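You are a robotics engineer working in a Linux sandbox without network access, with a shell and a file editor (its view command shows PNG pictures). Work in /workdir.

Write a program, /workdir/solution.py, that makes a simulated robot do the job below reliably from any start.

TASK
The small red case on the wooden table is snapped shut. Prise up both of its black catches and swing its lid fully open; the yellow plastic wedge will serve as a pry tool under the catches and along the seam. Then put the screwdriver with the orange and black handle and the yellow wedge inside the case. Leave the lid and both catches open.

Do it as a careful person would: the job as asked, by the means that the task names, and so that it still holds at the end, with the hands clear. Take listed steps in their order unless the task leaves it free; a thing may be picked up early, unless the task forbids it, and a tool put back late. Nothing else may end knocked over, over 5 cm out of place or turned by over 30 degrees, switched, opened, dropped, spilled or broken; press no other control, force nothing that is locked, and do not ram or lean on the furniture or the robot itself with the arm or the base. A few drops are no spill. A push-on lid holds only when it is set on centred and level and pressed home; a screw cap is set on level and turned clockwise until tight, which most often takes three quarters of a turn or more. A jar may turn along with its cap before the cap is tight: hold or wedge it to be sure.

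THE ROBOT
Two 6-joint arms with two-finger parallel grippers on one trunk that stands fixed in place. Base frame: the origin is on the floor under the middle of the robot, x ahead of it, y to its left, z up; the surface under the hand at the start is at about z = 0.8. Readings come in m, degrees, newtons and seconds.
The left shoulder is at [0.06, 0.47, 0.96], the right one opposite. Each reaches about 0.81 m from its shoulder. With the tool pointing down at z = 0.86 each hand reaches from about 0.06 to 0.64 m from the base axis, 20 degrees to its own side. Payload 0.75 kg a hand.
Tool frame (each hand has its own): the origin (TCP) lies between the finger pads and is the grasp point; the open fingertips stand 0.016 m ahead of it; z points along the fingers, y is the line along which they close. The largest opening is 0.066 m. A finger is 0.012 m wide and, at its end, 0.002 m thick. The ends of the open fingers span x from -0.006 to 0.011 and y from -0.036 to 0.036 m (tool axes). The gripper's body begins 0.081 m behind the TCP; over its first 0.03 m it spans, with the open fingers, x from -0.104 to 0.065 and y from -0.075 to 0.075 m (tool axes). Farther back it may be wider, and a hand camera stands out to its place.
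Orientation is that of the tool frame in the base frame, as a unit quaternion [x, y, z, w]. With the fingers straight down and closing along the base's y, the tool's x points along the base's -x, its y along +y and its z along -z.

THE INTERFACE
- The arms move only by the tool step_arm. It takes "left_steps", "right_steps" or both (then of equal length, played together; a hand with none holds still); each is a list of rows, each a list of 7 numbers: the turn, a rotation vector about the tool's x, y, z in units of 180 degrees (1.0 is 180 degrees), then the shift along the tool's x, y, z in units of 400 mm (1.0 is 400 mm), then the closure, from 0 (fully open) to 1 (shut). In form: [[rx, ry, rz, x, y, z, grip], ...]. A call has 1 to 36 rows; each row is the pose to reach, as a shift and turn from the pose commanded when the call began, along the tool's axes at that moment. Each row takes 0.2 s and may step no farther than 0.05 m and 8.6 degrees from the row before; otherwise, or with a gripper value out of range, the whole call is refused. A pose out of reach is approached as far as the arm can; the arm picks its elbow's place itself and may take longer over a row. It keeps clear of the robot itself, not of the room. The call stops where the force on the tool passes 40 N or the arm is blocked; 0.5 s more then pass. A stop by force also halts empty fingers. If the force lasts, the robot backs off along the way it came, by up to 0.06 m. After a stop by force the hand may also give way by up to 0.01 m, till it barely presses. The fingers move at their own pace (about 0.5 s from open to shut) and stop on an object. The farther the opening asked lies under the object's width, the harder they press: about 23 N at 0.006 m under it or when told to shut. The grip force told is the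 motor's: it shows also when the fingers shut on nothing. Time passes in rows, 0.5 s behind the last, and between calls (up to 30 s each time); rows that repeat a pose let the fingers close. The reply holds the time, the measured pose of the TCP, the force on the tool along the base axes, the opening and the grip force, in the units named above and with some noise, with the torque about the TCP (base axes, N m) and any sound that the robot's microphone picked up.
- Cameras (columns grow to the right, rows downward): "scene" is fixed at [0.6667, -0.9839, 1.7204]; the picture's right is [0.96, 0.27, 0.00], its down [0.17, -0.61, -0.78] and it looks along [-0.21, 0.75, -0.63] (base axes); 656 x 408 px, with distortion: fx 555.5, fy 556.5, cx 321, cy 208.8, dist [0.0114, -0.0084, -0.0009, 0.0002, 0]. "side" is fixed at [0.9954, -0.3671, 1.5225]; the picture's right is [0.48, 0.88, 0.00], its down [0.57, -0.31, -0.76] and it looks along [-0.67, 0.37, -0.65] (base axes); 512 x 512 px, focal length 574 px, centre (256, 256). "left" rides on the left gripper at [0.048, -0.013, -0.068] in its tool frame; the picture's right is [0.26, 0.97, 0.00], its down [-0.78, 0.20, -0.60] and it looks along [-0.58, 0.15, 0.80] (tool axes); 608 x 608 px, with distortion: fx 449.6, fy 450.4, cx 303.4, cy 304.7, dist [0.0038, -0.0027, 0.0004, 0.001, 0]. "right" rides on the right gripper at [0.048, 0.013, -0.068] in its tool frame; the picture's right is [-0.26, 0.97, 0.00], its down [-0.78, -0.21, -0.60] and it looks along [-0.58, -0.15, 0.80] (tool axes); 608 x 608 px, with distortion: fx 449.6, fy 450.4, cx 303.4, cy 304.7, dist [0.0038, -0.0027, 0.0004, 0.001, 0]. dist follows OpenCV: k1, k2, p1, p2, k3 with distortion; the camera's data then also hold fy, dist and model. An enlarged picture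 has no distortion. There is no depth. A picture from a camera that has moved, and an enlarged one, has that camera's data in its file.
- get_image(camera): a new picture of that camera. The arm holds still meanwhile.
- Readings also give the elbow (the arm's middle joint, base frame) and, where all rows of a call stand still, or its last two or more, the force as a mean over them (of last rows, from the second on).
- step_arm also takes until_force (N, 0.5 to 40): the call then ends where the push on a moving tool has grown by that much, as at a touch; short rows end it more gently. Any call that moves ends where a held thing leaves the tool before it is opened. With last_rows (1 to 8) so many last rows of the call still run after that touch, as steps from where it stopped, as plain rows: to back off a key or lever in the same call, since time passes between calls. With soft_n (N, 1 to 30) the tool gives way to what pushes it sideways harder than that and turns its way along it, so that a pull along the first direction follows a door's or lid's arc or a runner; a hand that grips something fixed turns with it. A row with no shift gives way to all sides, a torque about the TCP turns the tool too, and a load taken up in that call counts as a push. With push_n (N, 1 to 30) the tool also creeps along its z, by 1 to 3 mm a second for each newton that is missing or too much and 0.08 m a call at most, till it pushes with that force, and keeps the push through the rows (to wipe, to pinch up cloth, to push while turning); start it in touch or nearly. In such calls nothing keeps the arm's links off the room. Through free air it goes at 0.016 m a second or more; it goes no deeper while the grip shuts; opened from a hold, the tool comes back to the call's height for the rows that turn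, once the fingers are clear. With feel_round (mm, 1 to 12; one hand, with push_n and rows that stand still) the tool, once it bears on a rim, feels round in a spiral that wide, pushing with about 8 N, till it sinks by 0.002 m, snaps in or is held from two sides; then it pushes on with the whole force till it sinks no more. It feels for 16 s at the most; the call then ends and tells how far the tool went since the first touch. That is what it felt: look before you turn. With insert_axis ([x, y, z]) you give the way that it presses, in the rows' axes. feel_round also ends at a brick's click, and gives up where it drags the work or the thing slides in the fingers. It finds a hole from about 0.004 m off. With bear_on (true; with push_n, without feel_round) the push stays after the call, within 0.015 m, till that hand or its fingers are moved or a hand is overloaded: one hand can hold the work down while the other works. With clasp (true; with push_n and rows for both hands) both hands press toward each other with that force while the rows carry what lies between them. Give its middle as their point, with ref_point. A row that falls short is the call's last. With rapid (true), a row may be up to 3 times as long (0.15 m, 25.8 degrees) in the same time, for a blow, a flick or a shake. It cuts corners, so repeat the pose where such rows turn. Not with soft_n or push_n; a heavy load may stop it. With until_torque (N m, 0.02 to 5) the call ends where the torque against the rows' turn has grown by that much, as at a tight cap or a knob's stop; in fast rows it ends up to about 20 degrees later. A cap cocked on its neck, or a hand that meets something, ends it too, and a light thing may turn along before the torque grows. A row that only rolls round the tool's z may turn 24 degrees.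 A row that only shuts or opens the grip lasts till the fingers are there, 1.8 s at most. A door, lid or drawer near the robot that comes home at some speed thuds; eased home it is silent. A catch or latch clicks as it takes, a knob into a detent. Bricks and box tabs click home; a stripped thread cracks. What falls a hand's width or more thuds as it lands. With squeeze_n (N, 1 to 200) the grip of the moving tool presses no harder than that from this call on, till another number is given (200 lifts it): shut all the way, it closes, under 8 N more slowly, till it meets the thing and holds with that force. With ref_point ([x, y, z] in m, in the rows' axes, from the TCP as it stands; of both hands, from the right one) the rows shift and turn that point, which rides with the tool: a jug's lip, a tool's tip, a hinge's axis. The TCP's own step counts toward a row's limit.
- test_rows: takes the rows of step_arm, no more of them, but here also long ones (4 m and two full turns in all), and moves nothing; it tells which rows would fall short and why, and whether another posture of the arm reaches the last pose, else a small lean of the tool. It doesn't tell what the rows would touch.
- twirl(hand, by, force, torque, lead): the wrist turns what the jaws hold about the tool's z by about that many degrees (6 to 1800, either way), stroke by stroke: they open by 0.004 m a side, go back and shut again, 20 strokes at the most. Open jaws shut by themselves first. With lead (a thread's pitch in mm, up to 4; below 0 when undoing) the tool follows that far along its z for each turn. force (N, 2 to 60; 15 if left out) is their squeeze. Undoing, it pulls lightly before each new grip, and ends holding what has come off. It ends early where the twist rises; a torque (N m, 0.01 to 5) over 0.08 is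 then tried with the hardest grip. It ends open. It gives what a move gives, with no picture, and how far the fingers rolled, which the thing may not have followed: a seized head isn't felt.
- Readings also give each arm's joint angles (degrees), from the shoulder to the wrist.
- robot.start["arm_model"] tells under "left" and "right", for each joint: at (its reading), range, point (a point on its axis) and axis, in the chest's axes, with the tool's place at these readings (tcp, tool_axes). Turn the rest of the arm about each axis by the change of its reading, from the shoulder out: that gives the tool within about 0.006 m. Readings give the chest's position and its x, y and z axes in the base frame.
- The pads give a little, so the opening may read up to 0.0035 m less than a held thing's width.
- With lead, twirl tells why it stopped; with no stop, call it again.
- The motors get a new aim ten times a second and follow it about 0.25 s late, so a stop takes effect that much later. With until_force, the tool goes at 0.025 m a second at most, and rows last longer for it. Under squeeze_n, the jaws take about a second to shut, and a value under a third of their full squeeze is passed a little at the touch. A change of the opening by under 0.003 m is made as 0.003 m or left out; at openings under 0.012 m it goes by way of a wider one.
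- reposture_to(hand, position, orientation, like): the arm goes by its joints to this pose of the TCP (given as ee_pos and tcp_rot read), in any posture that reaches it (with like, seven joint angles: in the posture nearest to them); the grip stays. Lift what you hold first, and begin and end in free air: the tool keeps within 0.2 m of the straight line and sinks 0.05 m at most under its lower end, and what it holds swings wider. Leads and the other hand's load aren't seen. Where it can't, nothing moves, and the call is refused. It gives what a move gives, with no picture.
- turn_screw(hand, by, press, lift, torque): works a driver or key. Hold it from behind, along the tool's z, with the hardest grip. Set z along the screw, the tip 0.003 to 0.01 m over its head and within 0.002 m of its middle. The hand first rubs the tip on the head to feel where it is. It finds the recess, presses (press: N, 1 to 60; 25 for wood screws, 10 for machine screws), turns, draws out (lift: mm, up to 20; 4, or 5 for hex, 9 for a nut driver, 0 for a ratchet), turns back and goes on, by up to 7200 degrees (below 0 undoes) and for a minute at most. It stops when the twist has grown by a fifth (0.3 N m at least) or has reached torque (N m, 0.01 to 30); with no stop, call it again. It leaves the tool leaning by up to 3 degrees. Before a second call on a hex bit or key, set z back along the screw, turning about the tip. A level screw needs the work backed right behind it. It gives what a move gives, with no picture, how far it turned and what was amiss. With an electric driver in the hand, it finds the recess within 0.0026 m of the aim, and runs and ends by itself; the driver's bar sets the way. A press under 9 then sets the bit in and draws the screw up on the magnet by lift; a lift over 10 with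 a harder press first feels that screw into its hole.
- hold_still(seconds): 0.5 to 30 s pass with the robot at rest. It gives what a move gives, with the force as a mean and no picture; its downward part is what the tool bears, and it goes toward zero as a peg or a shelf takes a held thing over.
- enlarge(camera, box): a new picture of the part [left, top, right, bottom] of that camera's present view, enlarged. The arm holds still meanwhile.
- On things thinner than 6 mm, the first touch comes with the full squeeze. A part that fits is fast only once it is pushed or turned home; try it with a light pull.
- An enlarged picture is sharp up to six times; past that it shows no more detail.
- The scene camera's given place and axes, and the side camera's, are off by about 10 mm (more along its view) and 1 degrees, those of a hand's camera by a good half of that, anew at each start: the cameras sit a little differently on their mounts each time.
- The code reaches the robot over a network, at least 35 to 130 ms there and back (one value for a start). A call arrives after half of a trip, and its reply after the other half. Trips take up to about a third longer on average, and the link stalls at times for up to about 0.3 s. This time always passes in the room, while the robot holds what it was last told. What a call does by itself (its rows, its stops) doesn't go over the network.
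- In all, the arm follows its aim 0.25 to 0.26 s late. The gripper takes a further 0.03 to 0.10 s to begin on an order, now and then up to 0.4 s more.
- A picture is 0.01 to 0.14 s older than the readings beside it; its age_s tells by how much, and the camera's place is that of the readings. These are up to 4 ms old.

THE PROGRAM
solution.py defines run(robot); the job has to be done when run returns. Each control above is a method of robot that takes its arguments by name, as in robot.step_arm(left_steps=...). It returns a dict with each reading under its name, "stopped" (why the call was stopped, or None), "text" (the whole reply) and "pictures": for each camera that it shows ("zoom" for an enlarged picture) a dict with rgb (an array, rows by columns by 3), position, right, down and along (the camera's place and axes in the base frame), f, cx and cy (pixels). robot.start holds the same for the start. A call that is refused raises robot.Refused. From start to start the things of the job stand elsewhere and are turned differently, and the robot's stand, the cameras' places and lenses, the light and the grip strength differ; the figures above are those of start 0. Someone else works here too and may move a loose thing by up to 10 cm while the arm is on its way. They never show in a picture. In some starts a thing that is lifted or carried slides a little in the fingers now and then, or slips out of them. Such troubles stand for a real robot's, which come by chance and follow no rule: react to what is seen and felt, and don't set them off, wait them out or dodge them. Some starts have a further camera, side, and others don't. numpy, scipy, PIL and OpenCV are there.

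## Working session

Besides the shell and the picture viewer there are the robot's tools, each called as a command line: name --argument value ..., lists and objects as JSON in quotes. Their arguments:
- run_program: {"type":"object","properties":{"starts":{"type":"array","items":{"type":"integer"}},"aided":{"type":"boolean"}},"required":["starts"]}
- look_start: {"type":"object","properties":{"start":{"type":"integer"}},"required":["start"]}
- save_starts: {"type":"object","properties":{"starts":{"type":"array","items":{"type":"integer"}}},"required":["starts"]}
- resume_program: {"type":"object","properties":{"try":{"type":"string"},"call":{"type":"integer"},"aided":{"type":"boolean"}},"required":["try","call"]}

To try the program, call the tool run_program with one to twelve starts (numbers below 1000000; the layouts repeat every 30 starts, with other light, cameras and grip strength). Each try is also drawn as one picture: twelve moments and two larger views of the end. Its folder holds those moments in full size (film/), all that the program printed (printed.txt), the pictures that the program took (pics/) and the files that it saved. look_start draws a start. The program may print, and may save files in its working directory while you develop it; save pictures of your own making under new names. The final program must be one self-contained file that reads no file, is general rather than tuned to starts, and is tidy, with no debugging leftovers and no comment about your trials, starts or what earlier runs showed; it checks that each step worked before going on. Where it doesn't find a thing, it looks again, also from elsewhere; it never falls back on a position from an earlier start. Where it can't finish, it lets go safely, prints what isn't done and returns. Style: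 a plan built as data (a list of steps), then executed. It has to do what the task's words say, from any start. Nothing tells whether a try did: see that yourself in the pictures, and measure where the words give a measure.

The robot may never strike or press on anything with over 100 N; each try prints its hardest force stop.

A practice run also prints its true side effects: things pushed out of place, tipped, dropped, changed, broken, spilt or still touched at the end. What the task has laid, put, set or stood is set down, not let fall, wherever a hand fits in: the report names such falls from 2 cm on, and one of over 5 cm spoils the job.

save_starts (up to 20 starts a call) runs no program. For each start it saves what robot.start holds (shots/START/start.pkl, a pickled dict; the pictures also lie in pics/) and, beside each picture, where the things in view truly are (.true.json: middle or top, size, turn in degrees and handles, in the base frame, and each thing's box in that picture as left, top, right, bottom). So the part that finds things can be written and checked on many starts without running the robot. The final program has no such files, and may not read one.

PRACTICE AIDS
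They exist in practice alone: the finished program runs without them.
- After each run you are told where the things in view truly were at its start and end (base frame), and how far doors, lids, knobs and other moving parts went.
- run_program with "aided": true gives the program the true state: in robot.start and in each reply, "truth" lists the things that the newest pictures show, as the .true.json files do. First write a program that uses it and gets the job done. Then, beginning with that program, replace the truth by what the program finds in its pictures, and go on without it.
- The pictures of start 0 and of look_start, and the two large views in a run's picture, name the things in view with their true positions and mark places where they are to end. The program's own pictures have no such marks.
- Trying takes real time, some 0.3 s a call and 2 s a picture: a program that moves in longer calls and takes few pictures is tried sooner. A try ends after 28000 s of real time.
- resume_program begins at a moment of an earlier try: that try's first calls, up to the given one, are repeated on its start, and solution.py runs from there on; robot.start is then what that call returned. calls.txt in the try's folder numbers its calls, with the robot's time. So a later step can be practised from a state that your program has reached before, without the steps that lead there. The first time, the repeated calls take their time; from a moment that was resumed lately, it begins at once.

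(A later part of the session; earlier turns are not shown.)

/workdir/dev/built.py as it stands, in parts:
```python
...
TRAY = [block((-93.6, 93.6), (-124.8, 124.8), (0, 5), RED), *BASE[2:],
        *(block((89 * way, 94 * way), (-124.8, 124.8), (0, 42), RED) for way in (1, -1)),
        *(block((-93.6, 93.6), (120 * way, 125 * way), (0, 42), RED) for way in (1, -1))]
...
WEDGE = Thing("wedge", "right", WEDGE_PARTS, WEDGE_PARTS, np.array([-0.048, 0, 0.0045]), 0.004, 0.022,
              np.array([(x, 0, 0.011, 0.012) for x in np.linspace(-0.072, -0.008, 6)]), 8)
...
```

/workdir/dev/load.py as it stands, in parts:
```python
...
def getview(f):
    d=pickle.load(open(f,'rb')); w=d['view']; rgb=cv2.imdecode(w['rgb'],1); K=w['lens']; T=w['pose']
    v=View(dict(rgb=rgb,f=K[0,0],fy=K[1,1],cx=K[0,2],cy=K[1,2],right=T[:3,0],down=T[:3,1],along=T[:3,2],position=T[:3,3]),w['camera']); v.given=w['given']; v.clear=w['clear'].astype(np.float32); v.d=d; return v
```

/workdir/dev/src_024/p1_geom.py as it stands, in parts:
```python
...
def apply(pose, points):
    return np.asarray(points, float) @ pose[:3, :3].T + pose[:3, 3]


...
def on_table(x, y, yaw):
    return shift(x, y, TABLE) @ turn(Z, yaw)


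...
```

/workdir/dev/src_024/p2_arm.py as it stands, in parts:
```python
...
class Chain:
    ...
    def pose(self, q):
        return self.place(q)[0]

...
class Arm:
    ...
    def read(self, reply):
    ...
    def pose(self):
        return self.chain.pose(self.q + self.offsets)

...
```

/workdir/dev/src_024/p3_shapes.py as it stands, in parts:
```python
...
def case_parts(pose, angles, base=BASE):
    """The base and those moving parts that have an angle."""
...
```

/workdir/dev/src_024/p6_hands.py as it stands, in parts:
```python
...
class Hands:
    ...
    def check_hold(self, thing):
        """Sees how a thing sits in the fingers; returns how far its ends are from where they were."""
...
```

View /workdir/dev/a.png

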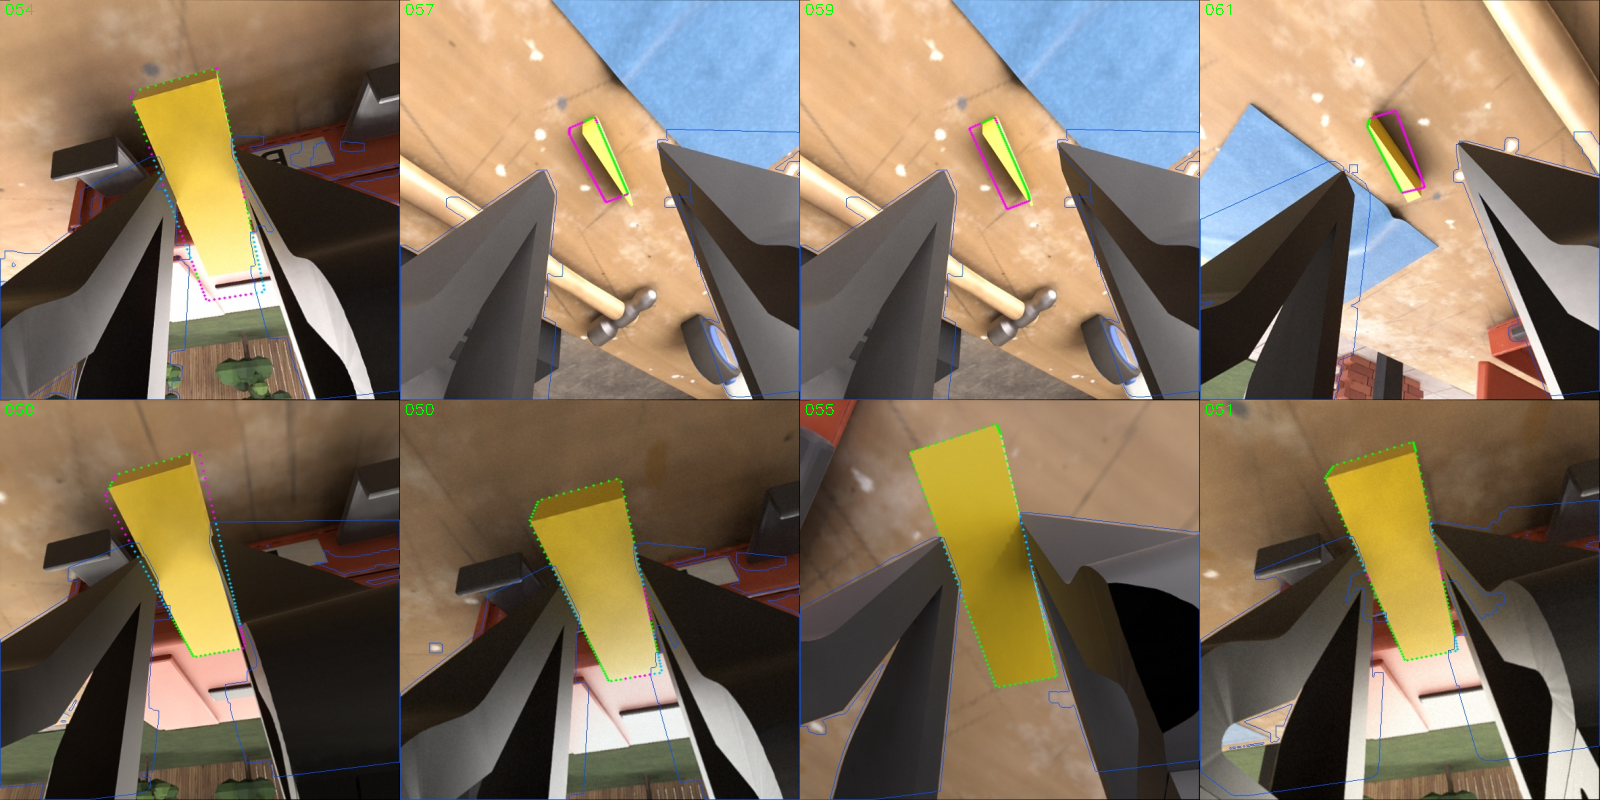

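```bash
cd /workdir; cat dev/load.py; cat > dev/t26.py <<'E'
# offline check_hold of the wedge on all saved views, against the truth
from load import *
import re,types,sys,glob
from multiprocessing import Pool
def cases():
    for run in sorted(glob.glob('runs/02[3-9]_*')+glob.glob('runs/03*')):
        try: L=open(run+'/out.txt').read()
        except: continue
        for c in re.findall(r'check_hold right@(\d+)',L): yield run,int(c)
def one(a):
    run,c=a; v=getview(f'{run}/views/{c:03d}_right.pkl'); d=v.d
    t=d['truth']['tile wedge']
    J=types.SimpleNamespace(); arm=types.SimpleNamespace(side='right',opening=d['opening']['right']); J.arms={'right':arm}
    case=on_table(*d['state'][:3])
    J.world=types.SimpleNamespace(look=lambda *a,**k:v,mount=lambda s:d['mount'][s],scenery=lambda *a:case_parts(case,d['angles'],TRAY))
    J.held={'right':(WEDGE,d['held']['right'])}
    J.grasped={'right':G.get((run,c))}
    try: Hands.check_hold(J,WEDGE if 'thing' in Hands.check_hold.__code__.co_varnames[:2] else arm)
    except Trouble as e: return run,c,None
    T=v.pose@inv(d['mount']['right'])@J.held['right'][1]
    tilt=np.degrees(np.arccos(T[2,2])); tt=t['tilt']; flipped=tt>90
    if flipped: return run,c,'flipped'
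    return run,c,np.r_[(apply(T,[-.04,0,.007])-t['centre'])*1000,tilt-tt,tt]
G={}
for run,c in cases():
    d=pickle.load(open(f'{run}/views/{c:03d}_right.pkl','rb')); h=d['held']['right']
    if abs(h[1,3])<1e-9 and abs(h[1,0])<1e-9 or 'g' not in dir(): g=h
    G[run,c]=g
if __name__=='__main__':
    R=Pool(8).map(one,list(cases())); E=np.array([r[2] for r in R if isinstance(r[2],np.ndarray)])
    print(len(R),'fail',[(r[0][5:],r[1]) for r in R if r[2] is None],'mean',E.mean(0)[:4].round(2),'sd',E.std(0)[:4].round(2))
    for r in R:
        if isinstance(r[2],np.ndarray) and (abs(r[2][3])>3 or norm(r[2][:3])>4.5): print(r[0][5:],r[1],r[2].round(1))
E
nproc; time python dev/t26.py
```

```text
import glob,pickle,json,time,sys
exec(compile(''.join(open(f).read() for f in sorted(glob.glob('/workdir/src/p*.py'))),'/workdir/dev/built.py','exec'))
open('/workdir/dev/built.py','w').write(''.join(open(f).read() for f in sorted(glob.glob('/workdir/src/p*.py'))))
np.set_printoptions(precision=3,suppress=True,linewidth=170)
def readpose(r,h): return frame(Rotation.from_quat(r[h+'_tcp_rot']).as_matrix(),r[h+'_ee_pos'])
def drawfit(view,parts,im=None):
    if im is None:
        im=view.rgb[:,:,::-1].copy(); im[view.clear==0]=im[view.clear==0]//2+np.array([60,0,0],np.uint8)
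    o=Outline(view,parts)
    if len(o.at):
        f,sure,seen=o.snap(4); d=np.abs(((f-o.at)*o.out).sum(1))
        for u,w,r,s in zip(o.at,sure,d,seen):
            cv2.circle(im,tuple(int(v*16) for v in np.clip(u,-999,2000)),20,(0,255,0) if w>.3 and r<2 else (255,0,255) if s else (255,200,0),-1,cv2.LINE_AA,4)
    return im
def montage(ims,cols,size,out='/workdir/dev/a.png'):
    R=[]
    for im in ims:
        h,w=im.shape[:2]; s=size/max(h,w); im=cv2.resize(im,(int(w*s),int(h*s)),interpolation=cv2.INTER_AREA if s<1 else cv2.INTER_CUBIC)
        R.append(cv2.copyMakeBorder(im,0,size-im.shape[0],0,size-im.shape[1],0))
    while len(R)%cols: R.append(R[0]*0)
    cv2.imwrite(out,np.vstack([np.hstack(R[i:i+cols]) for i in range(0,len(R),cols)]))
def getview(f):
    d=pickle.load(open(f,'rb')); w=d['view']; rgb=cv2.imdecode(w['rgb'],1); K=w['lens']; T=w['pose']
    v=View(dict(rgb=rgb,f=K[0,0],fy=K[1,1],cx=K[0,2],cy=K[1,2],right=T[:3,0],down=T[:3,1],along=T[:3,2],position=T[:3,3]),w['camera']); v.given=w['given']; v.clear=w['clear'].astype(np.float32); v.d=d; return v
2
178 fail [] mean [-0.57  0.06 -0.27  0.4 ] sd [4.17 2.95 2.16 1.8 ]
023_start30 190 [-3.9 -3.4 -2.2  0.7  1. ]
023_start32 56 [ 3.6  4.3 -0.3  1.9  0. ]
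023_start32 61 [ 4.3  3.2 -0.4  1.1 20. ]
023_start32 72 [ 3.8  3.  -0.9 -1.6 27. ]
023_start32 125 [ 4.   3.8 -0.7  1.2  0. ]
023_start34 62 [-2.8  4.9 -0.8  2.   0. ]
023_start34 182 [1.6 3.1 7.  4.9 0. ]
023_start43 57 [-5.7 -0.9 -1.3 -1.1  5. ]
023_start43 62 [-6.6 -0.4 -1.   0.1  1. ]
023_start43 72 [-4.9 -0.6 -1.7 -0.9 28. ]
023_start43 92 [-6.9 -1.5 -1.   1.4  0. ]
023_start43 127 [-4.4 -0.8 -1.   0.6 11. ]
023_start43 174 [-7.7 -1.5 -1.2 -0.9  2. ]
023_start43 178 [-4.5 -0.7 -1.5 -1.  19. ]
023_start46 56 [ 7.9 -0.4 -2.   0.9  0. ]
023_start46 61 [6.1 1.7 0.1 1.7 1. ]
023_start46 72 [ 9.1 -0.2  0.6  1.3 30. ]
023_start46 93 [6.1 0.6 1.1 1.  3. ]
023_start46 102 [ 9.9 -3.5  6.   3.8 38. ]
023_start49 61 [-7.5  0.1  2.2  0.5  1. ]
023_start49 90 [-6.8 -1.2  2.3 -0.4  1. ]
023_start49 121 [-0.9  3.7  5.4 -5.2 16. ]
023_start49 150 [ 1.   3.5  3.4 -2.7 14. ]
023_start49 196 [-6.5  0.4  6.8  4.2  2. ]
023_start49 201 [-0.1 -2.6  5.4 -1.9  5. ]
024_start63 99 [-3.1  0.1  3.3  3.9 25. ]
024_start63 206 [-3.5  0.9  2.8  3.3  2. ]
024_start65 60 [ 4.1  1.4 -2.5  0.9  0. ]
024_start65 86 [ 4.4  1.4 -2.1  0.6  1. ]
024_start67 57 [-8.7  1.6 -0.9 -0.   1. ]
024_start67 62 [-8.3  0.9 -1.3  1.1  0. ]
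024_start67 71 [-7.5  2.  -1.  -1.2 26. ]
024_start67 91 [-8.8  0.7 -0.7  0.3  1. ]
024_start67 100 [-8.9  2.  -1.8 -1.6 28. ]
024_start67 120 [-9.   2.4 -0.8  0.8 13. ]
024_start67 179 [-7.6  0.2 -0.9  0.4  1. ]
024_start67 184 [-8.3  1.3 -2.1 -0.6  1. ]
024_start69 56 [ 2.9 -4.2 -1.7 -0.8  1. ]
024_start69 62 [ 4.9 -6.  -3.5  2.   0. ]
024_start69 73 [ 3.6 -5.1  0.1  0.5 24. ]
024_start69 93 [ 3.1 -6.9 -3.1  1.6  1. ]
024_start69 102 [ 2.8 -5.1  3.1  2.4 28. ]
024_start69 123 [ 3.8 -2.2  1.9 -2.  19. ]
024_start69 172 [ 4.5 -7.4 -3.6  2.1  1. ]
024_start69 176 [ 2.9 -5.4 -2.1 -0.9  2. ]
024_start70 55 [-4.5 -5.2 -0.2  0.6  0. ]
024_start70 60 [-7.3 -5.5 -0.1  0.7  0. ]
024_start70 69 [-0.9 -5.7 -1.2 -1.1 26. ]
024_start70 86 [-7.7 -5.2  0.   0.5  1. ]
024_start70 95 [ 1.4 -4.6 -0.2 -0.7 39. ]
024_start70 118 [-2.  -3.6 -1.8  0.5 14. ]
024_start70 165 [-8.7 -5.3  0.7 -0.   1. ]
024_start70 170 [-1.6 -6.4  0.2 -0.9 17. ]
024_start71 54 [ 4.7  2.6 -1.4  1.1  0. ]
024_start71 59 [3.5 4.4 0.7 1.2 0. ]
024_start71 69 [ 7.3  3.9 -1.3 -1.6 27. ]
024_start71 87 [4.6 4.6 1.  1.2 0. ]
024_start71 96 [ 7.3  4.4 -1.5 -1.3 47. ]
024_start71 121 [ 7.   3.4 -1.8  0.8 12. ]
024_start71 181 [4.7 3.5 1.7 0.2 1. ]
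024_start71 186 [ 7.   2.9 -0.3  0.3 25. ]
024_start74 167 [ 0.3  4.5  1.5 -0.6  2. ]
024_start74 172 [-0.1  3.6  3.4  1.9 17. ]
024_start75 59 [-3.  -3.  -1.6  1.   0. ]
024_start75 89 [-3.  -2.5 -2.4  1.3  1. ]
024_start75 124 [-0.3 -0.6  3.1 -3.  12. ]
024_start75 214 [-2.7 -3.2  5.4  3.2  1. ]
024_start78 54 [-4.8 -0.7 -2.1  0.9  0. ]
024_start78 59 [-4.  -4.4 -4.9  0.3  1. ]
024_start78 90 [-3.9 -5.2 -4.4  1.7  0. ]
024_start78 170 [-3.6 -7.8 -4.4 -0.2  1. ]
024_start78 174 [-4.1 -3.4 -2.1 -1.  17. ]
026_start108 54 [-4.8 -2.7 -0.8  0.5  0. ]
026_start108 59 [-4.5 -3.9 -3.8  0.4  0. ]
026_start108 68 [-3.6 -2.9 -2.4 -1.  25. ]
026_start108 90 [-4.2 -5.7 -1.1  1.9  0. ]
026_start108 99 [-5.1 -4.   1.6  1.5 33. ]
026_start108 120 [-6.8 -0.4  6.1 -6.1 16. ]
026_start108 168 [-0.8 -5.5  3.3  5.   2. ]
026_start108 173 [-7.6 -2.7  6.4 -6.8 12. ]
026_start92 55 [ 3.6  4.2 -1.4  2.6  0. ]
026_start92 60 [ 3.1  4.2 -1.2  2.7 20. ]
026_start92 70 [ 4.6  3.9 -2.  -2.1 27. ]
026_start92 89 [ 4.3  3.6 -0.7  2.7 20. ]
026_start92 99 [ 4.   4.8 -0.2 -0.9 47. ]
026_start92 141 [ 3.5  4.4 -1.3 -2.3  8. ]
026_start92 158 [ 3.6  5.1 -1.4  2.9  0. ]
026_start92 176 [ 4.2  4.8 -1.  -1.6  2. ]
026_start97 59 [-7.2  2.4 -0.9  0.9  0. ]
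026_start97 64 [-5.2  1.1 -0.5  0.3  1. ]
026_start97 74 [-7.   1.5 -1.1 -1.2 26. ]
026_start97 92 [-5.6  0.6 -0.6 -0.5  1. ]
026_start97 101 [-8.5  1.8  4.9  4.4 27. ]
026_start97 121 [-10.5   2.6   5.   10.   23. ]
real	0m10.550s
user	0m19.355s
sys	0m0.965s
```

```bash
cd /workdir && wc -l src/*.py && cat src/p1*.py src/p2*.py src/p3*.py
```

```text
  111 src/p1_geom.py
  213 src/p2_arm.py
  140 src/p3_shapes.py
  209 src/p4_vision.py
  160 src/p5_world.py
  262 src/p6_hands.py
  311 src/p7_job.py
 1406 total
"""Prises the red case open with the wedge and lays the screwdriver and the wedge inside.

Lengths are in metres and angles in degrees. Poses are 4x4 matrices. Both arms are first
calibrated on the case with their own cameras, so that "world" poses are true ones and not
what the motors read.
"""
from collections import namedtuple
from contextlib import suppress
from copy import copy
from itertools import product

import cv2
import numpy as np
from numpy.linalg import inv, norm
from scipy.spatial import ConvexHull
from scipy.spatial.transform import Rotation

X, Y, Z = np.eye(3)
TABLE = 0.8


class Trouble(Exception):
    """A step did not work."""


# ---------------------------------------------------------------- geometry

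def sin(degrees):
    return np.sin(np.radians(degrees))


def cos(degrees):
    return np.cos(np.radians(degrees))


def wrap(degrees):
    return (degrees + 180) % 360 - 180


def unit(v):
    return v / (norm(v, axis=-1, keepdims=True) + 1e-12)


def shift(x=0.0, y=0.0, z=0.0):
    pose = np.eye(4)
    pose[:3, 3] = x, y, z
    return pose


def frame(rotation, position=(0, 0, 0)):
    pose = shift(*position)
    pose[:3, :3] = rotation
    return pose


def turn(axis, degrees, about=np.zeros(3)):
    """The motion that turns about an axis through a point."""
    rotation = cv2.Rodrigues(np.asarray(axis, float) * np.radians(degrees))[0]
    return frame(rotation, about - rotation @ about)


def from_vector(v):
    """A pose from a rotation vector (radians) and a shift."""
    return frame(cv2.Rodrigues(np.asarray(v[:3], float))[0], v[3:])


def to_vector(pose):
    return np.r_[Rotation.from_matrix(pose[:3, :3]).as_rotvec(), pose[:3, 3]]


def apply(pose, points):
    return np.asarray(points, float) @ pose[:3, :3].T + pose[:3, 3]


def gap(a, b):
    """Distance and angle between two poses."""
    v = to_vector(inv(a) @ b)
    return norm(v[3:]), np.degrees(norm(v[:3]))


def between(a, b, step):
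    """Poses on the straight way from a to b, without a."""
    distance, angle = gap(a, b)
    count = int(max(distance / step, angle / min(7.5, 400 * step))) + 1
    v = to_vector(inv(a) @ b)
    return [a @ from_vector(v * (i + 1) / count) for i in range(count)]


def angle_about(axis, a, b):
    """The turn about the axis that takes direction a to direction b."""
    return np.degrees(np.arctan2(axis @ np.cross(a, b), a @ b - (a @ axis) * (b @ axis)))


def heading(v):
    return np.degrees(np.arctan2(v[1], v[0]))


def on_table(x, y, yaw):
    return shift(x, y, TABLE) @ turn(Z, yaw)


def place_of(pose):
    return np.r_[pose[:2, 3], heading(pose[:3, 0])]


def leaning(position, yaw=0.0, lean=0.0, towards=0.0):
    """A tool pose with fingers down and its -x along yaw, then tipped to point towards a heading."""
    down = turn(Z, yaw) @ turn(Y, 180)
    return shift(*position) @ turn([sin(towards), -cos(towards), 0], lean) @ down


# ---------------------------------------------------------------- arms

class Chain:
    """Forward and inverse kinematics of one arm, whose last three axes meet in the wrist."""

    def __init__(self, start, side):
        model = start["arm_model"][side]
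        chest = frame(np.transpose(start["chest axes"]), start["chest position"])
        used = [i for i, (low, high) in enumerate(model["range"]) if high > low]
        self.limits = np.array(model["range"])[used]
        self.axes = unit(np.array(model["axis"])[used] @ chest[:3, :3].T)
        self.points = apply(chest, np.array(model["point"])[used])
        axes = Rotation.from_matrix(np.transpose(model["tool_axes"])).as_matrix()
        self.tool = chest @ frame(axes, model["tcp"])
        self.tool, self.axes, self.points = self.place(-np.array(model["at"])[used])
        self.shoulder, self.elbow, self.wrist = self.points[[1, 2, 4]]
        self.wrist_in_tool = apply(inv(self.tool), self.wrist)

    def place(self, q):
        """The tool's pose, and the joints' axes and places, at these joint angles."""
        motion, axes, points = np.eye(4), [], []
        for axis, point, angle in zip(self.axes, self.points, q):
            axes.append(motion[:3, :3] @ axis)
            points.append(apply(motion, point))
            motion = motion @ turn(axis, angle, point)
        return motion @ self.tool, np.array(axes), np.array(points)

    def pose(self, q):
        return self.place(q)[0]

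    def torques(self, q, force, point):
        _, axes, points = self.place(q)
        return np.cross(axes, point - points) @ force

    def joints(self, pose):
        """The joint angles for a pose, elbow up; the arm is stretched where it is too far."""
        a = self.axes
        upper, fore = self.elbow - self.shoulder, self.wrist - self.elbow
        reach = apply(pose, self.wrist_in_tool) - self.shoulder
        q0 = angle_about(a[0], np.cross(a[1], Z), reach)
        bend = (reach @ reach - upper @ upper - fore @ fore) / (2 * norm(upper) * norm(fore))
        q2 = np.degrees(np.arccos(np.clip(bend, -1, 1))) - angle_about(a[2], upper, fore)
        q1 = angle_about(a[1], upper + apply(turn(a[2], q2), fore), apply(turn(a[0], -q0), reach))
        rest = inv(turn(a[0], q0) @ turn(a[1], q1) @ turn(a[2], q2))[:3, :3]
        rest = rest @ pose[:3, :3] @ self.tool[:3, :3].T
        last = rest @ a[5]
        q4 = np.degrees(np.arccos(np.clip(last @ a[3], -1, 1)))
        q3 = angle_about(a[3], apply(turn(a[4], q4), a[5]), last)
        q5 = angle_about(a[5], a[4], (turn(a[3], q3) @ turn(a[4], q4))[:3, :3].T @ rest @ a[4])
        return np.array([q0, q1, q2, q3, q4, q5])

    def margin(self, q):
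        """How many degrees these joint angles keep from limits and singular postures."""
        low = np.maximum(self.limits[:, 0] + 2, [-180, -180, 24, -180, 10, -180])
        return min((q - low).min(), (self.limits[:, 1] - 2 - q).min())


class Arm:
    """Moves one hand to true poses, making up for the offsets, give and friction of its joints."""

    STIFFNESS = np.array([2.8, 2.5, 4.5, 1.0, 1.7, 0.4])    # N m of friction per degree of lag
    FIRMER = np.array([1.0, 1.55, 1.55, 1.2, 1.2, 1.0])     # how much stiffer against a load

    def __init__(self, robot, side, both):
        self.robot, self.side, self.both = robot, side, both
        self.chain = Chain(robot.start, side)
        self.offsets = np.zeros(6)                          # true less read joint angles
        self.friction = np.array([[0.3, 2.0, 1.5, 0.12, 0.4, 0.07],         # while a joint rises
                                  [-0.3, -3.2, -2.0, -0.12, -0.4, -0.07]])  # and while it falls
        self.closure = 0.0
        self.read(robot.start)
        self.start_over()

    def read(self, reply):
        def reading(name):
            return reply.get(f"{self.side}_{name}")

        pose = frame(Rotation.from_quat(reading("tcp_rot")).as_matrix(), reading("ee_pos"))
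        self.q = self.chain.joints(pose)
        steady = None if reply.get("stopped") else reading("mean force")
        self.force = np.array(steady or reading("wrist_force"))
        self.opening = reading("opening")
        _, axes, points = self.chain.place(self.q)
        self.effort = -np.cross(axes, points[4] - points) @ self.force - axes @ reading("moment")

    def start_over(self):
        self.aim = self.chain.pose(self.likely_aim())

    def sag(self, q):
        """How far the joints give under the part of the arm's weight that is not made up for."""
        pose, axes, points = self.chain.place(q)
        torques = np.cross(axes, apply(pose, -0.1 * Z) - points) @ (-3.5 * Z)
        torques[1] += np.cross(axes[1], points[2] - points[1]) @ (-4.0 * Z)
        return torques / self.STIFFNESS

    def aim_for(self, q, drag, push=None):
        """What to command so as to be at q, against friction and with a force at a point of the tool."""
        if push is not None:
            drag = drag + self.chain.torques(q, push[0], apply(self.chain.pose(q), push[1])) / self.FIRMER
        return q - self.sag(q) + drag / self.STIFFNESS

    def likely_aim(self):
        return self.aim_for(self.q, self.effort)

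    @property
    def pose(self):
        return self.chain.pose(self.q + self.offsets)

    def joints(self, pose):
        return self.chain.joints(pose) - self.offsets

    def margin(self, *poses):
        return min(self.chain.margin(self.joints(pose)) for pose in poses)

    def bearing(self, point):
        return heading(point - self.chain.shoulder)

    def balls(self, pose, opening):
        """Balls (x, y, z, radius) that hold the hand and the arm; the fingers come first."""
        fingers = [(x, side * (opening / 2 + y), z, radius)
                   for x, y, z, radius in FINGER_BALLS for side in (1, -1)]
        _, _, points = self.chain.place(self.chain.joints(pose))
        links = np.r_[np.linspace(points[4], points[2], 7)[1:], np.linspace(points[2], points[1], 6)[1:]]
        return np.r_[moved(np.array(fingers + HAND_BALLS), pose), np.c_[links, np.full(len(links), 0.04)]]

    def command(self, aims, rest=2):
        """Plays commanded joint angles as rows. A stop resets the commanded poses of both arms."""
        poses = []
        for q in aims:
            last, pose = poses[-1] if poses else self.aim, self.chain.pose(q)
            distance, angle = gap(last, pose)
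            poses += [pose] if distance < 0.049 and angle < 8.4 else between(last, pose, 0.045)
        poses += [poses[-1] if poses else self.aim] * rest
        for first in range(0, len(poses), 36):
            part = poses[first:first + 36]
            rows = [to_vector(inv(self.aim) @ pose) / np.repeat([np.pi, 0.4], 3) for pose in part]
            rows = [row.tolist() + [float(self.closure)] for row in rows]
            try:
                reply = self.robot.step_arm(**{f"{self.side}_steps": rows})
            except self.robot.Refused as refusal:
                raise Trouble(refusal) from refusal
            self.aim = part[-1]
            for arm in self.both.values():
                arm.read(reply)
                if reply["stopped"]:
                    arm.start_over()
            if reply["stopped"]:
                raise Trouble(reply["stopped"])
            if any("out of reach" in key for key in reply):
                self.start_over()
                raise Trouble(f"the {self.side} hand fell short")

    def follow(self, path, push=None, rest=2, free=False):
        """Goes through joint angles, each commanded ahead by the friction of its direction.

        A move that ends in free air also teaches the friction and where the command really lies.
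        """
        last = ([self.q] + path)[-2]
        if np.abs(path[-1] - last).max() > 1.5:
            path = path[:-1] + [last + part * (path[-1] - last) for part in (0.6, 0.9, 1)]
        rising, falling = self.friction
        drag = (self.chain.joints(self.aim) - self.q + self.sag(self.q)) * self.STIFFNESS
        drag, aims, origin = np.clip(drag, falling, rising), [], self.q
        for last, q in zip([origin] + path, path):
            drag += (np.where(q > last, rising, falling) - drag) * np.minimum(1, np.abs(q - last) / 0.15)
            aims.append(self.aim_for(q, drag, push))
        self.command(aims, rest)
        if free and gap(self.pose, self.chain.pose(q + self.offsets))[0] > 0.012:
            self.start_over()
        elif free and self.q[2] > 50:
            self.aim = self.chain.pose((aims[-1] + self.likely_aim()) / 2)
            taught = np.isclose(drag, self.friction, rtol=0.02) & (np.abs(self.q - origin) > 1)
            self.friction += 0.3 * taught * np.clip(self.effort - self.friction, 0.4 * falling, 0.4 * rising)

    def line(self, *poses, step=0.02, **options):
        """Goes straight from pose to pose."""
        way = [self.pose]
        for pose in poses:
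            way += between(way[-1], pose, step)
        path = [self.joints(pose) for pose in way[1:]]
        if min(self.chain.margin(q) for q in path) < min(-6, self.chain.margin(self.q) - 1):
            raise Trouble(f"the {self.side} hand cannot reach that far")
        self.follow(path, **options)

    def joint_path(self, poses):
        """A way through poses by the joints, which takes the wrist the right way round."""
        path = [self.q]
        for goal in map(self.joints, poses):
            count = int(max(np.abs(goal - path[-1]) / [4, 4, 6, 7, 7, 7])) + 1
            path += list(np.linspace(path[-1], goal, count + 1)[1:])
        return path[1:]

    def press(self, pose, force, point, sliding=False):
        """Presses at a pose with a force that acts at a point of the tool.

        Where the hand is to slide on with the force, part of the joints' friction is added.
        """
        q, ahead = self.joints(pose), self.joints(shift(*0.001 * unit(force)) @ pose)
        drag = sliding * np.where(ahead > q, *self.friction) * np.clip((34 - norm(force)) / 27, 0, 1)
        aim = self.aim_for(q, drag, (force, point))
        self.command(np.linspace(self.chain.joints(self.aim), aim, 4)[1:])

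    def settle(self, pose):
        """Goes straight to a pose in free air, and once more if it ends up off."""
        self.line(pose, step=0.012, free=True)
        if gap(self.pose, pose)[0] > 0.003:
            self.line(pose, free=True)

    def open_to(self, width):
        self.closure = float(np.clip(1 - width / WIDEST, 0, 1))
        self.command([], rest=2)


# ---------------------------------------------------------------- shapes

# Colours as red less green and green less blue, both over brightness, and as darkness.
WOOD, RED, ORANGE = (0.07, 0.08, 0.03), (0.22, 0.02, 0.03), (0.21, 0.11, 0.03)
YELLOW, GREY, BLACK = (0.02, 0.16, 0.03), (0.0, 0.0, 0.03), (0.0, 0.0, 0.16)


class Solid:
    """A convex part of one colour, with sample points along its edges. Given in millimetres."""

    def __init__(self, corners, colour, spacing=4):
        hull = ConvexHull(np.array(corners, float) / 1000)
        self.corners, self.colour = hull.points[hull.vertices], colour
        self.planes = np.unique(hull.equations.round(7), axis=0)
        samples = []
        for face, others in enumerate(hull.neighbors):
            for k, other in enumerate(others):
                a, b = hull.points[np.delete(hull.simplices[face], k)]
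                normals = hull.equations[[face, other], :3]
                if face < other and normals[0] @ normals[1] < 0.9999:
                    count = round(1000 * norm(b - a) / spacing)
                    samples += [(a + (b - a) * (i + 0.5) / count, unit(b - a), *normals)
                                for i in range(count)]
        self.points, self.along, self.one_face, self.other_face = np.swapaxes(samples, 0, 1)

    def hit(self, origin, rays):
        """How far each ray goes until it meets the solid."""
        closing = rays @ self.planes[:, :3].T
        reach = -(self.planes[:, :3] @ origin + self.planes[:, 3]) / (closing + 1e-12)
        enter = np.where(closing < 0, reach, 0).max(axis=1)
        leave = np.where(closing >= 0, reach, np.inf).min(axis=1)
        return np.where(enter < leave, enter, np.inf)


def block(xs, ys, zs, colour, radius=0.0, spacing=4):
    """A box with rounded edges."""
    steps = 3 if radius > 3 else 1
    ball = unit(np.array([v for v in product(range(steps + 1), repeat=3) if sum(v) == steps]))
    low, high = np.sort([xs, ys, zs], axis=1).T
    corners = [np.where(np.array(signs) > 0, high, low) + radius * (v - 1) * signs
               for signs in product((-1, 1), repeat=3) for v in ball]
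    return Solid(corners, colour, spacing)


def lathe(profile, colour):
    """A round part of the lying screwdriver, from pairs of place and radius."""
    corners = [(x, r * cos(a), 15.3 - x * sin(2.5) + r * sin(a)) for x, r in profile for a in range(0, 360, 20)]
    return Solid(corners, colour)


def placed(solids, pose):
    return [(solid, pose) for solid in solids]


# The case's frame lies on the table under its middle, with x from the catches to the hinge.
HINGE = np.array([0.0997, 0.0, 0.043])
CATCH_PIVOT = np.array([-0.0993, 0.0, 0.022])
CATCH_Y = {"left": 0.0775, "right": -0.0775}
WIDE_OPEN = {"left": 80, "right": 80, "lid": 105}
BASE = [block((-93.6, 93.6), (-124.8, 124.8), (0, 42), RED, 1.5, 8),
        block((-94.0, -93.6), (-52.8, 52.8), (9.5, 31.6), GREY),
        block((-49.4, 49.4), (124.8, 138.4), (20.4, 32.9), GREY, 1.5),
        block((-49.4, 49.4), (-124.8, -138.4), (20.4, 32.9), GREY, 1.5)]
TRAY = [block((-93.6, 93.6), (-124.8, 124.8), (0, 5), RED), *BASE[2:],
        *(block((89 * way, 94 * way), (-124.8, 124.8), (0, 42), RED) for way in (1, -1)),
        *(block((-93.6, 93.6), (120 * way, 125 * way), (0, 42), RED) for way in (1, -1))]
FLOOR, LID_TOP = 0.005, 0.069
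LID = [block((-93.9, 93.9), (-125.1, 125.1), (43, 67.7), RED, 8.4, 8),
       block((-10.3, 13.3), (-42.1, 42.1), (67.7, 69.1), GREY),
       block((-105.6, -92), (-39.7, 39.7), (53.8, 60.4), RED, 1.5)]
CATCH = [block((-101.5, -96.6), (-17.9, 17.9), (19.5, 74.8), GREY, 0.8),
         block((-101.5, -84.4), (-17.9, 17.9), (71.8, 74.8), GREY, 0.8)]

# A thing's frame lies on the ground under it, with x towards its tip. `body` is what shows from
# afar. It is taken at `grip`, which the fingertips pass by `depth`, and is `width` wide there.
# `balls` (x, y, z, radius) hold it. The hand may lean about its length by up to `roll`. From close
# by, a share `plain` of its outline shows at the least.
Thing = namedtuple("Thing", "name side solids body grip depth width balls roll plain")
WEDGE_PARTS = [Solid([(x, y, z) for x, top in ((0, 2.4), (-80, 14)) for y in (-11.4, 11.4) for z in (0, top)],
                     YELLOW, 2)]
WEDGE_BUTT = np.array(list(product([-0.08], (-0.0114, 0.0114), (0, 0.014))))
WEDGE = Thing("wedge", "right", WEDGE_PARTS, WEDGE_PARTS, np.array([-0.048, 0, 0.0045]), 0.004, 0.022,
              np.array([(x, 0, 0.011, 0.012) for x in np.linspace(-0.072, -0.008, 6)]), 8, 0.45)
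HANDLE = [lathe([(-47.5, 6), (-46, 11), (-43, 15.2), (-29.5, 16.3)], ORANGE),
          lathe([(-29.5, 16.3), (0, 16.3), (14, 15.6), (30.5, 12.3)], BLACK),
          lathe([(30.5, 12.3), (49, 13.8), (53, 11)], ORANGE)]
SCREWDRIVER = Thing("screwdriver", "left", HANDLE + [lathe([(53, 2.8), (155, 2.8)], GREY)], HANDLE,
                    np.array([0.0, 0, 0.0153]), 0.011, 0.032,
                    np.array([(x, 0, 0.0153, 0.0165 if x < 0.02 else 0.0135 if x < 0.05 else 0.003)
                              for x in np.linspace(-0.033, 0.152, 15)]), 20, 0.28)

WIDEST, FINGERTIP = 0.066, 0.016
FINGER = [(x, y, z) for z, xs, ys in ((0.017, (-0.005, 0.007), (0, 0.003)),
                                      (-0.04, (-0.018, 0.026), (0.003, 0.034)))
          for x in xs for y in ys]
FINGER_BALLS = [(0, 0.003, 0.009, 0.007), (-0.005, 0.008, -0.014, 0.015), (-0.01, 0.013, -0.048, 0.025)]
HAND_BALLS = [(-0.009, y, -0.088, 0.034) for y in (-0.052, -0.018, 0.018, 0.052)] + [
    (0.053, 0, -0.078, 0.022), (-0.08, 0, -0.117, 0.036), (-0.04, 0, -0.125, 0.025),
    (0, 0, -0.14, 0.038), (0, 0, -0.195, 0.042)]


def moved(balls, pose):
    return np.c_[apply(pose, balls[:, :3]), balls[:, 3]]


def fingertips(pose, opening):
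    """The corners of the fingers' ends."""
    return apply(pose, list(product((-0.005, 0.007), (-opening / 2, opening / 2), [FINGERTIP])))


def room_between(balls, others):
    distances = norm(balls[:, None, :3] - others[None, :, :3], axis=2)
    return (distances - balls[:, 3:] - others[:, 3]).min()


def room_from(balls, parts):
    """About how far the balls keep from the table and the placed solids."""
    room = balls[:, 2] - TABLE
    for solid, pose in parts:
        local = apply(inv(pose), balls[:, :3])
        nearest = np.clip(local, solid.corners.min(axis=0), solid.corners.max(axis=0))
        room = np.minimum(room, norm(local - nearest, axis=1))
    return (room - balls[:, 3]).min()


def opened(part, angle):
    """The pose in the case of the lid, or of the left or right catch."""
    if part == "lid":
        return turn(Y, angle, HINGE)
    return shift(0, CATCH_Y[part]) @ turn(-Y, angle, CATCH_PIVOT)


def case_parts(pose, angles, base=BASE):
    """The base and those moving parts that have an angle."""
    parts = placed(base, pose)
    for part, angle in angles.items():
        parts += placed(LID if part == "lid" else CATCH, pose @ opened(part, angle))
    return parts
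```

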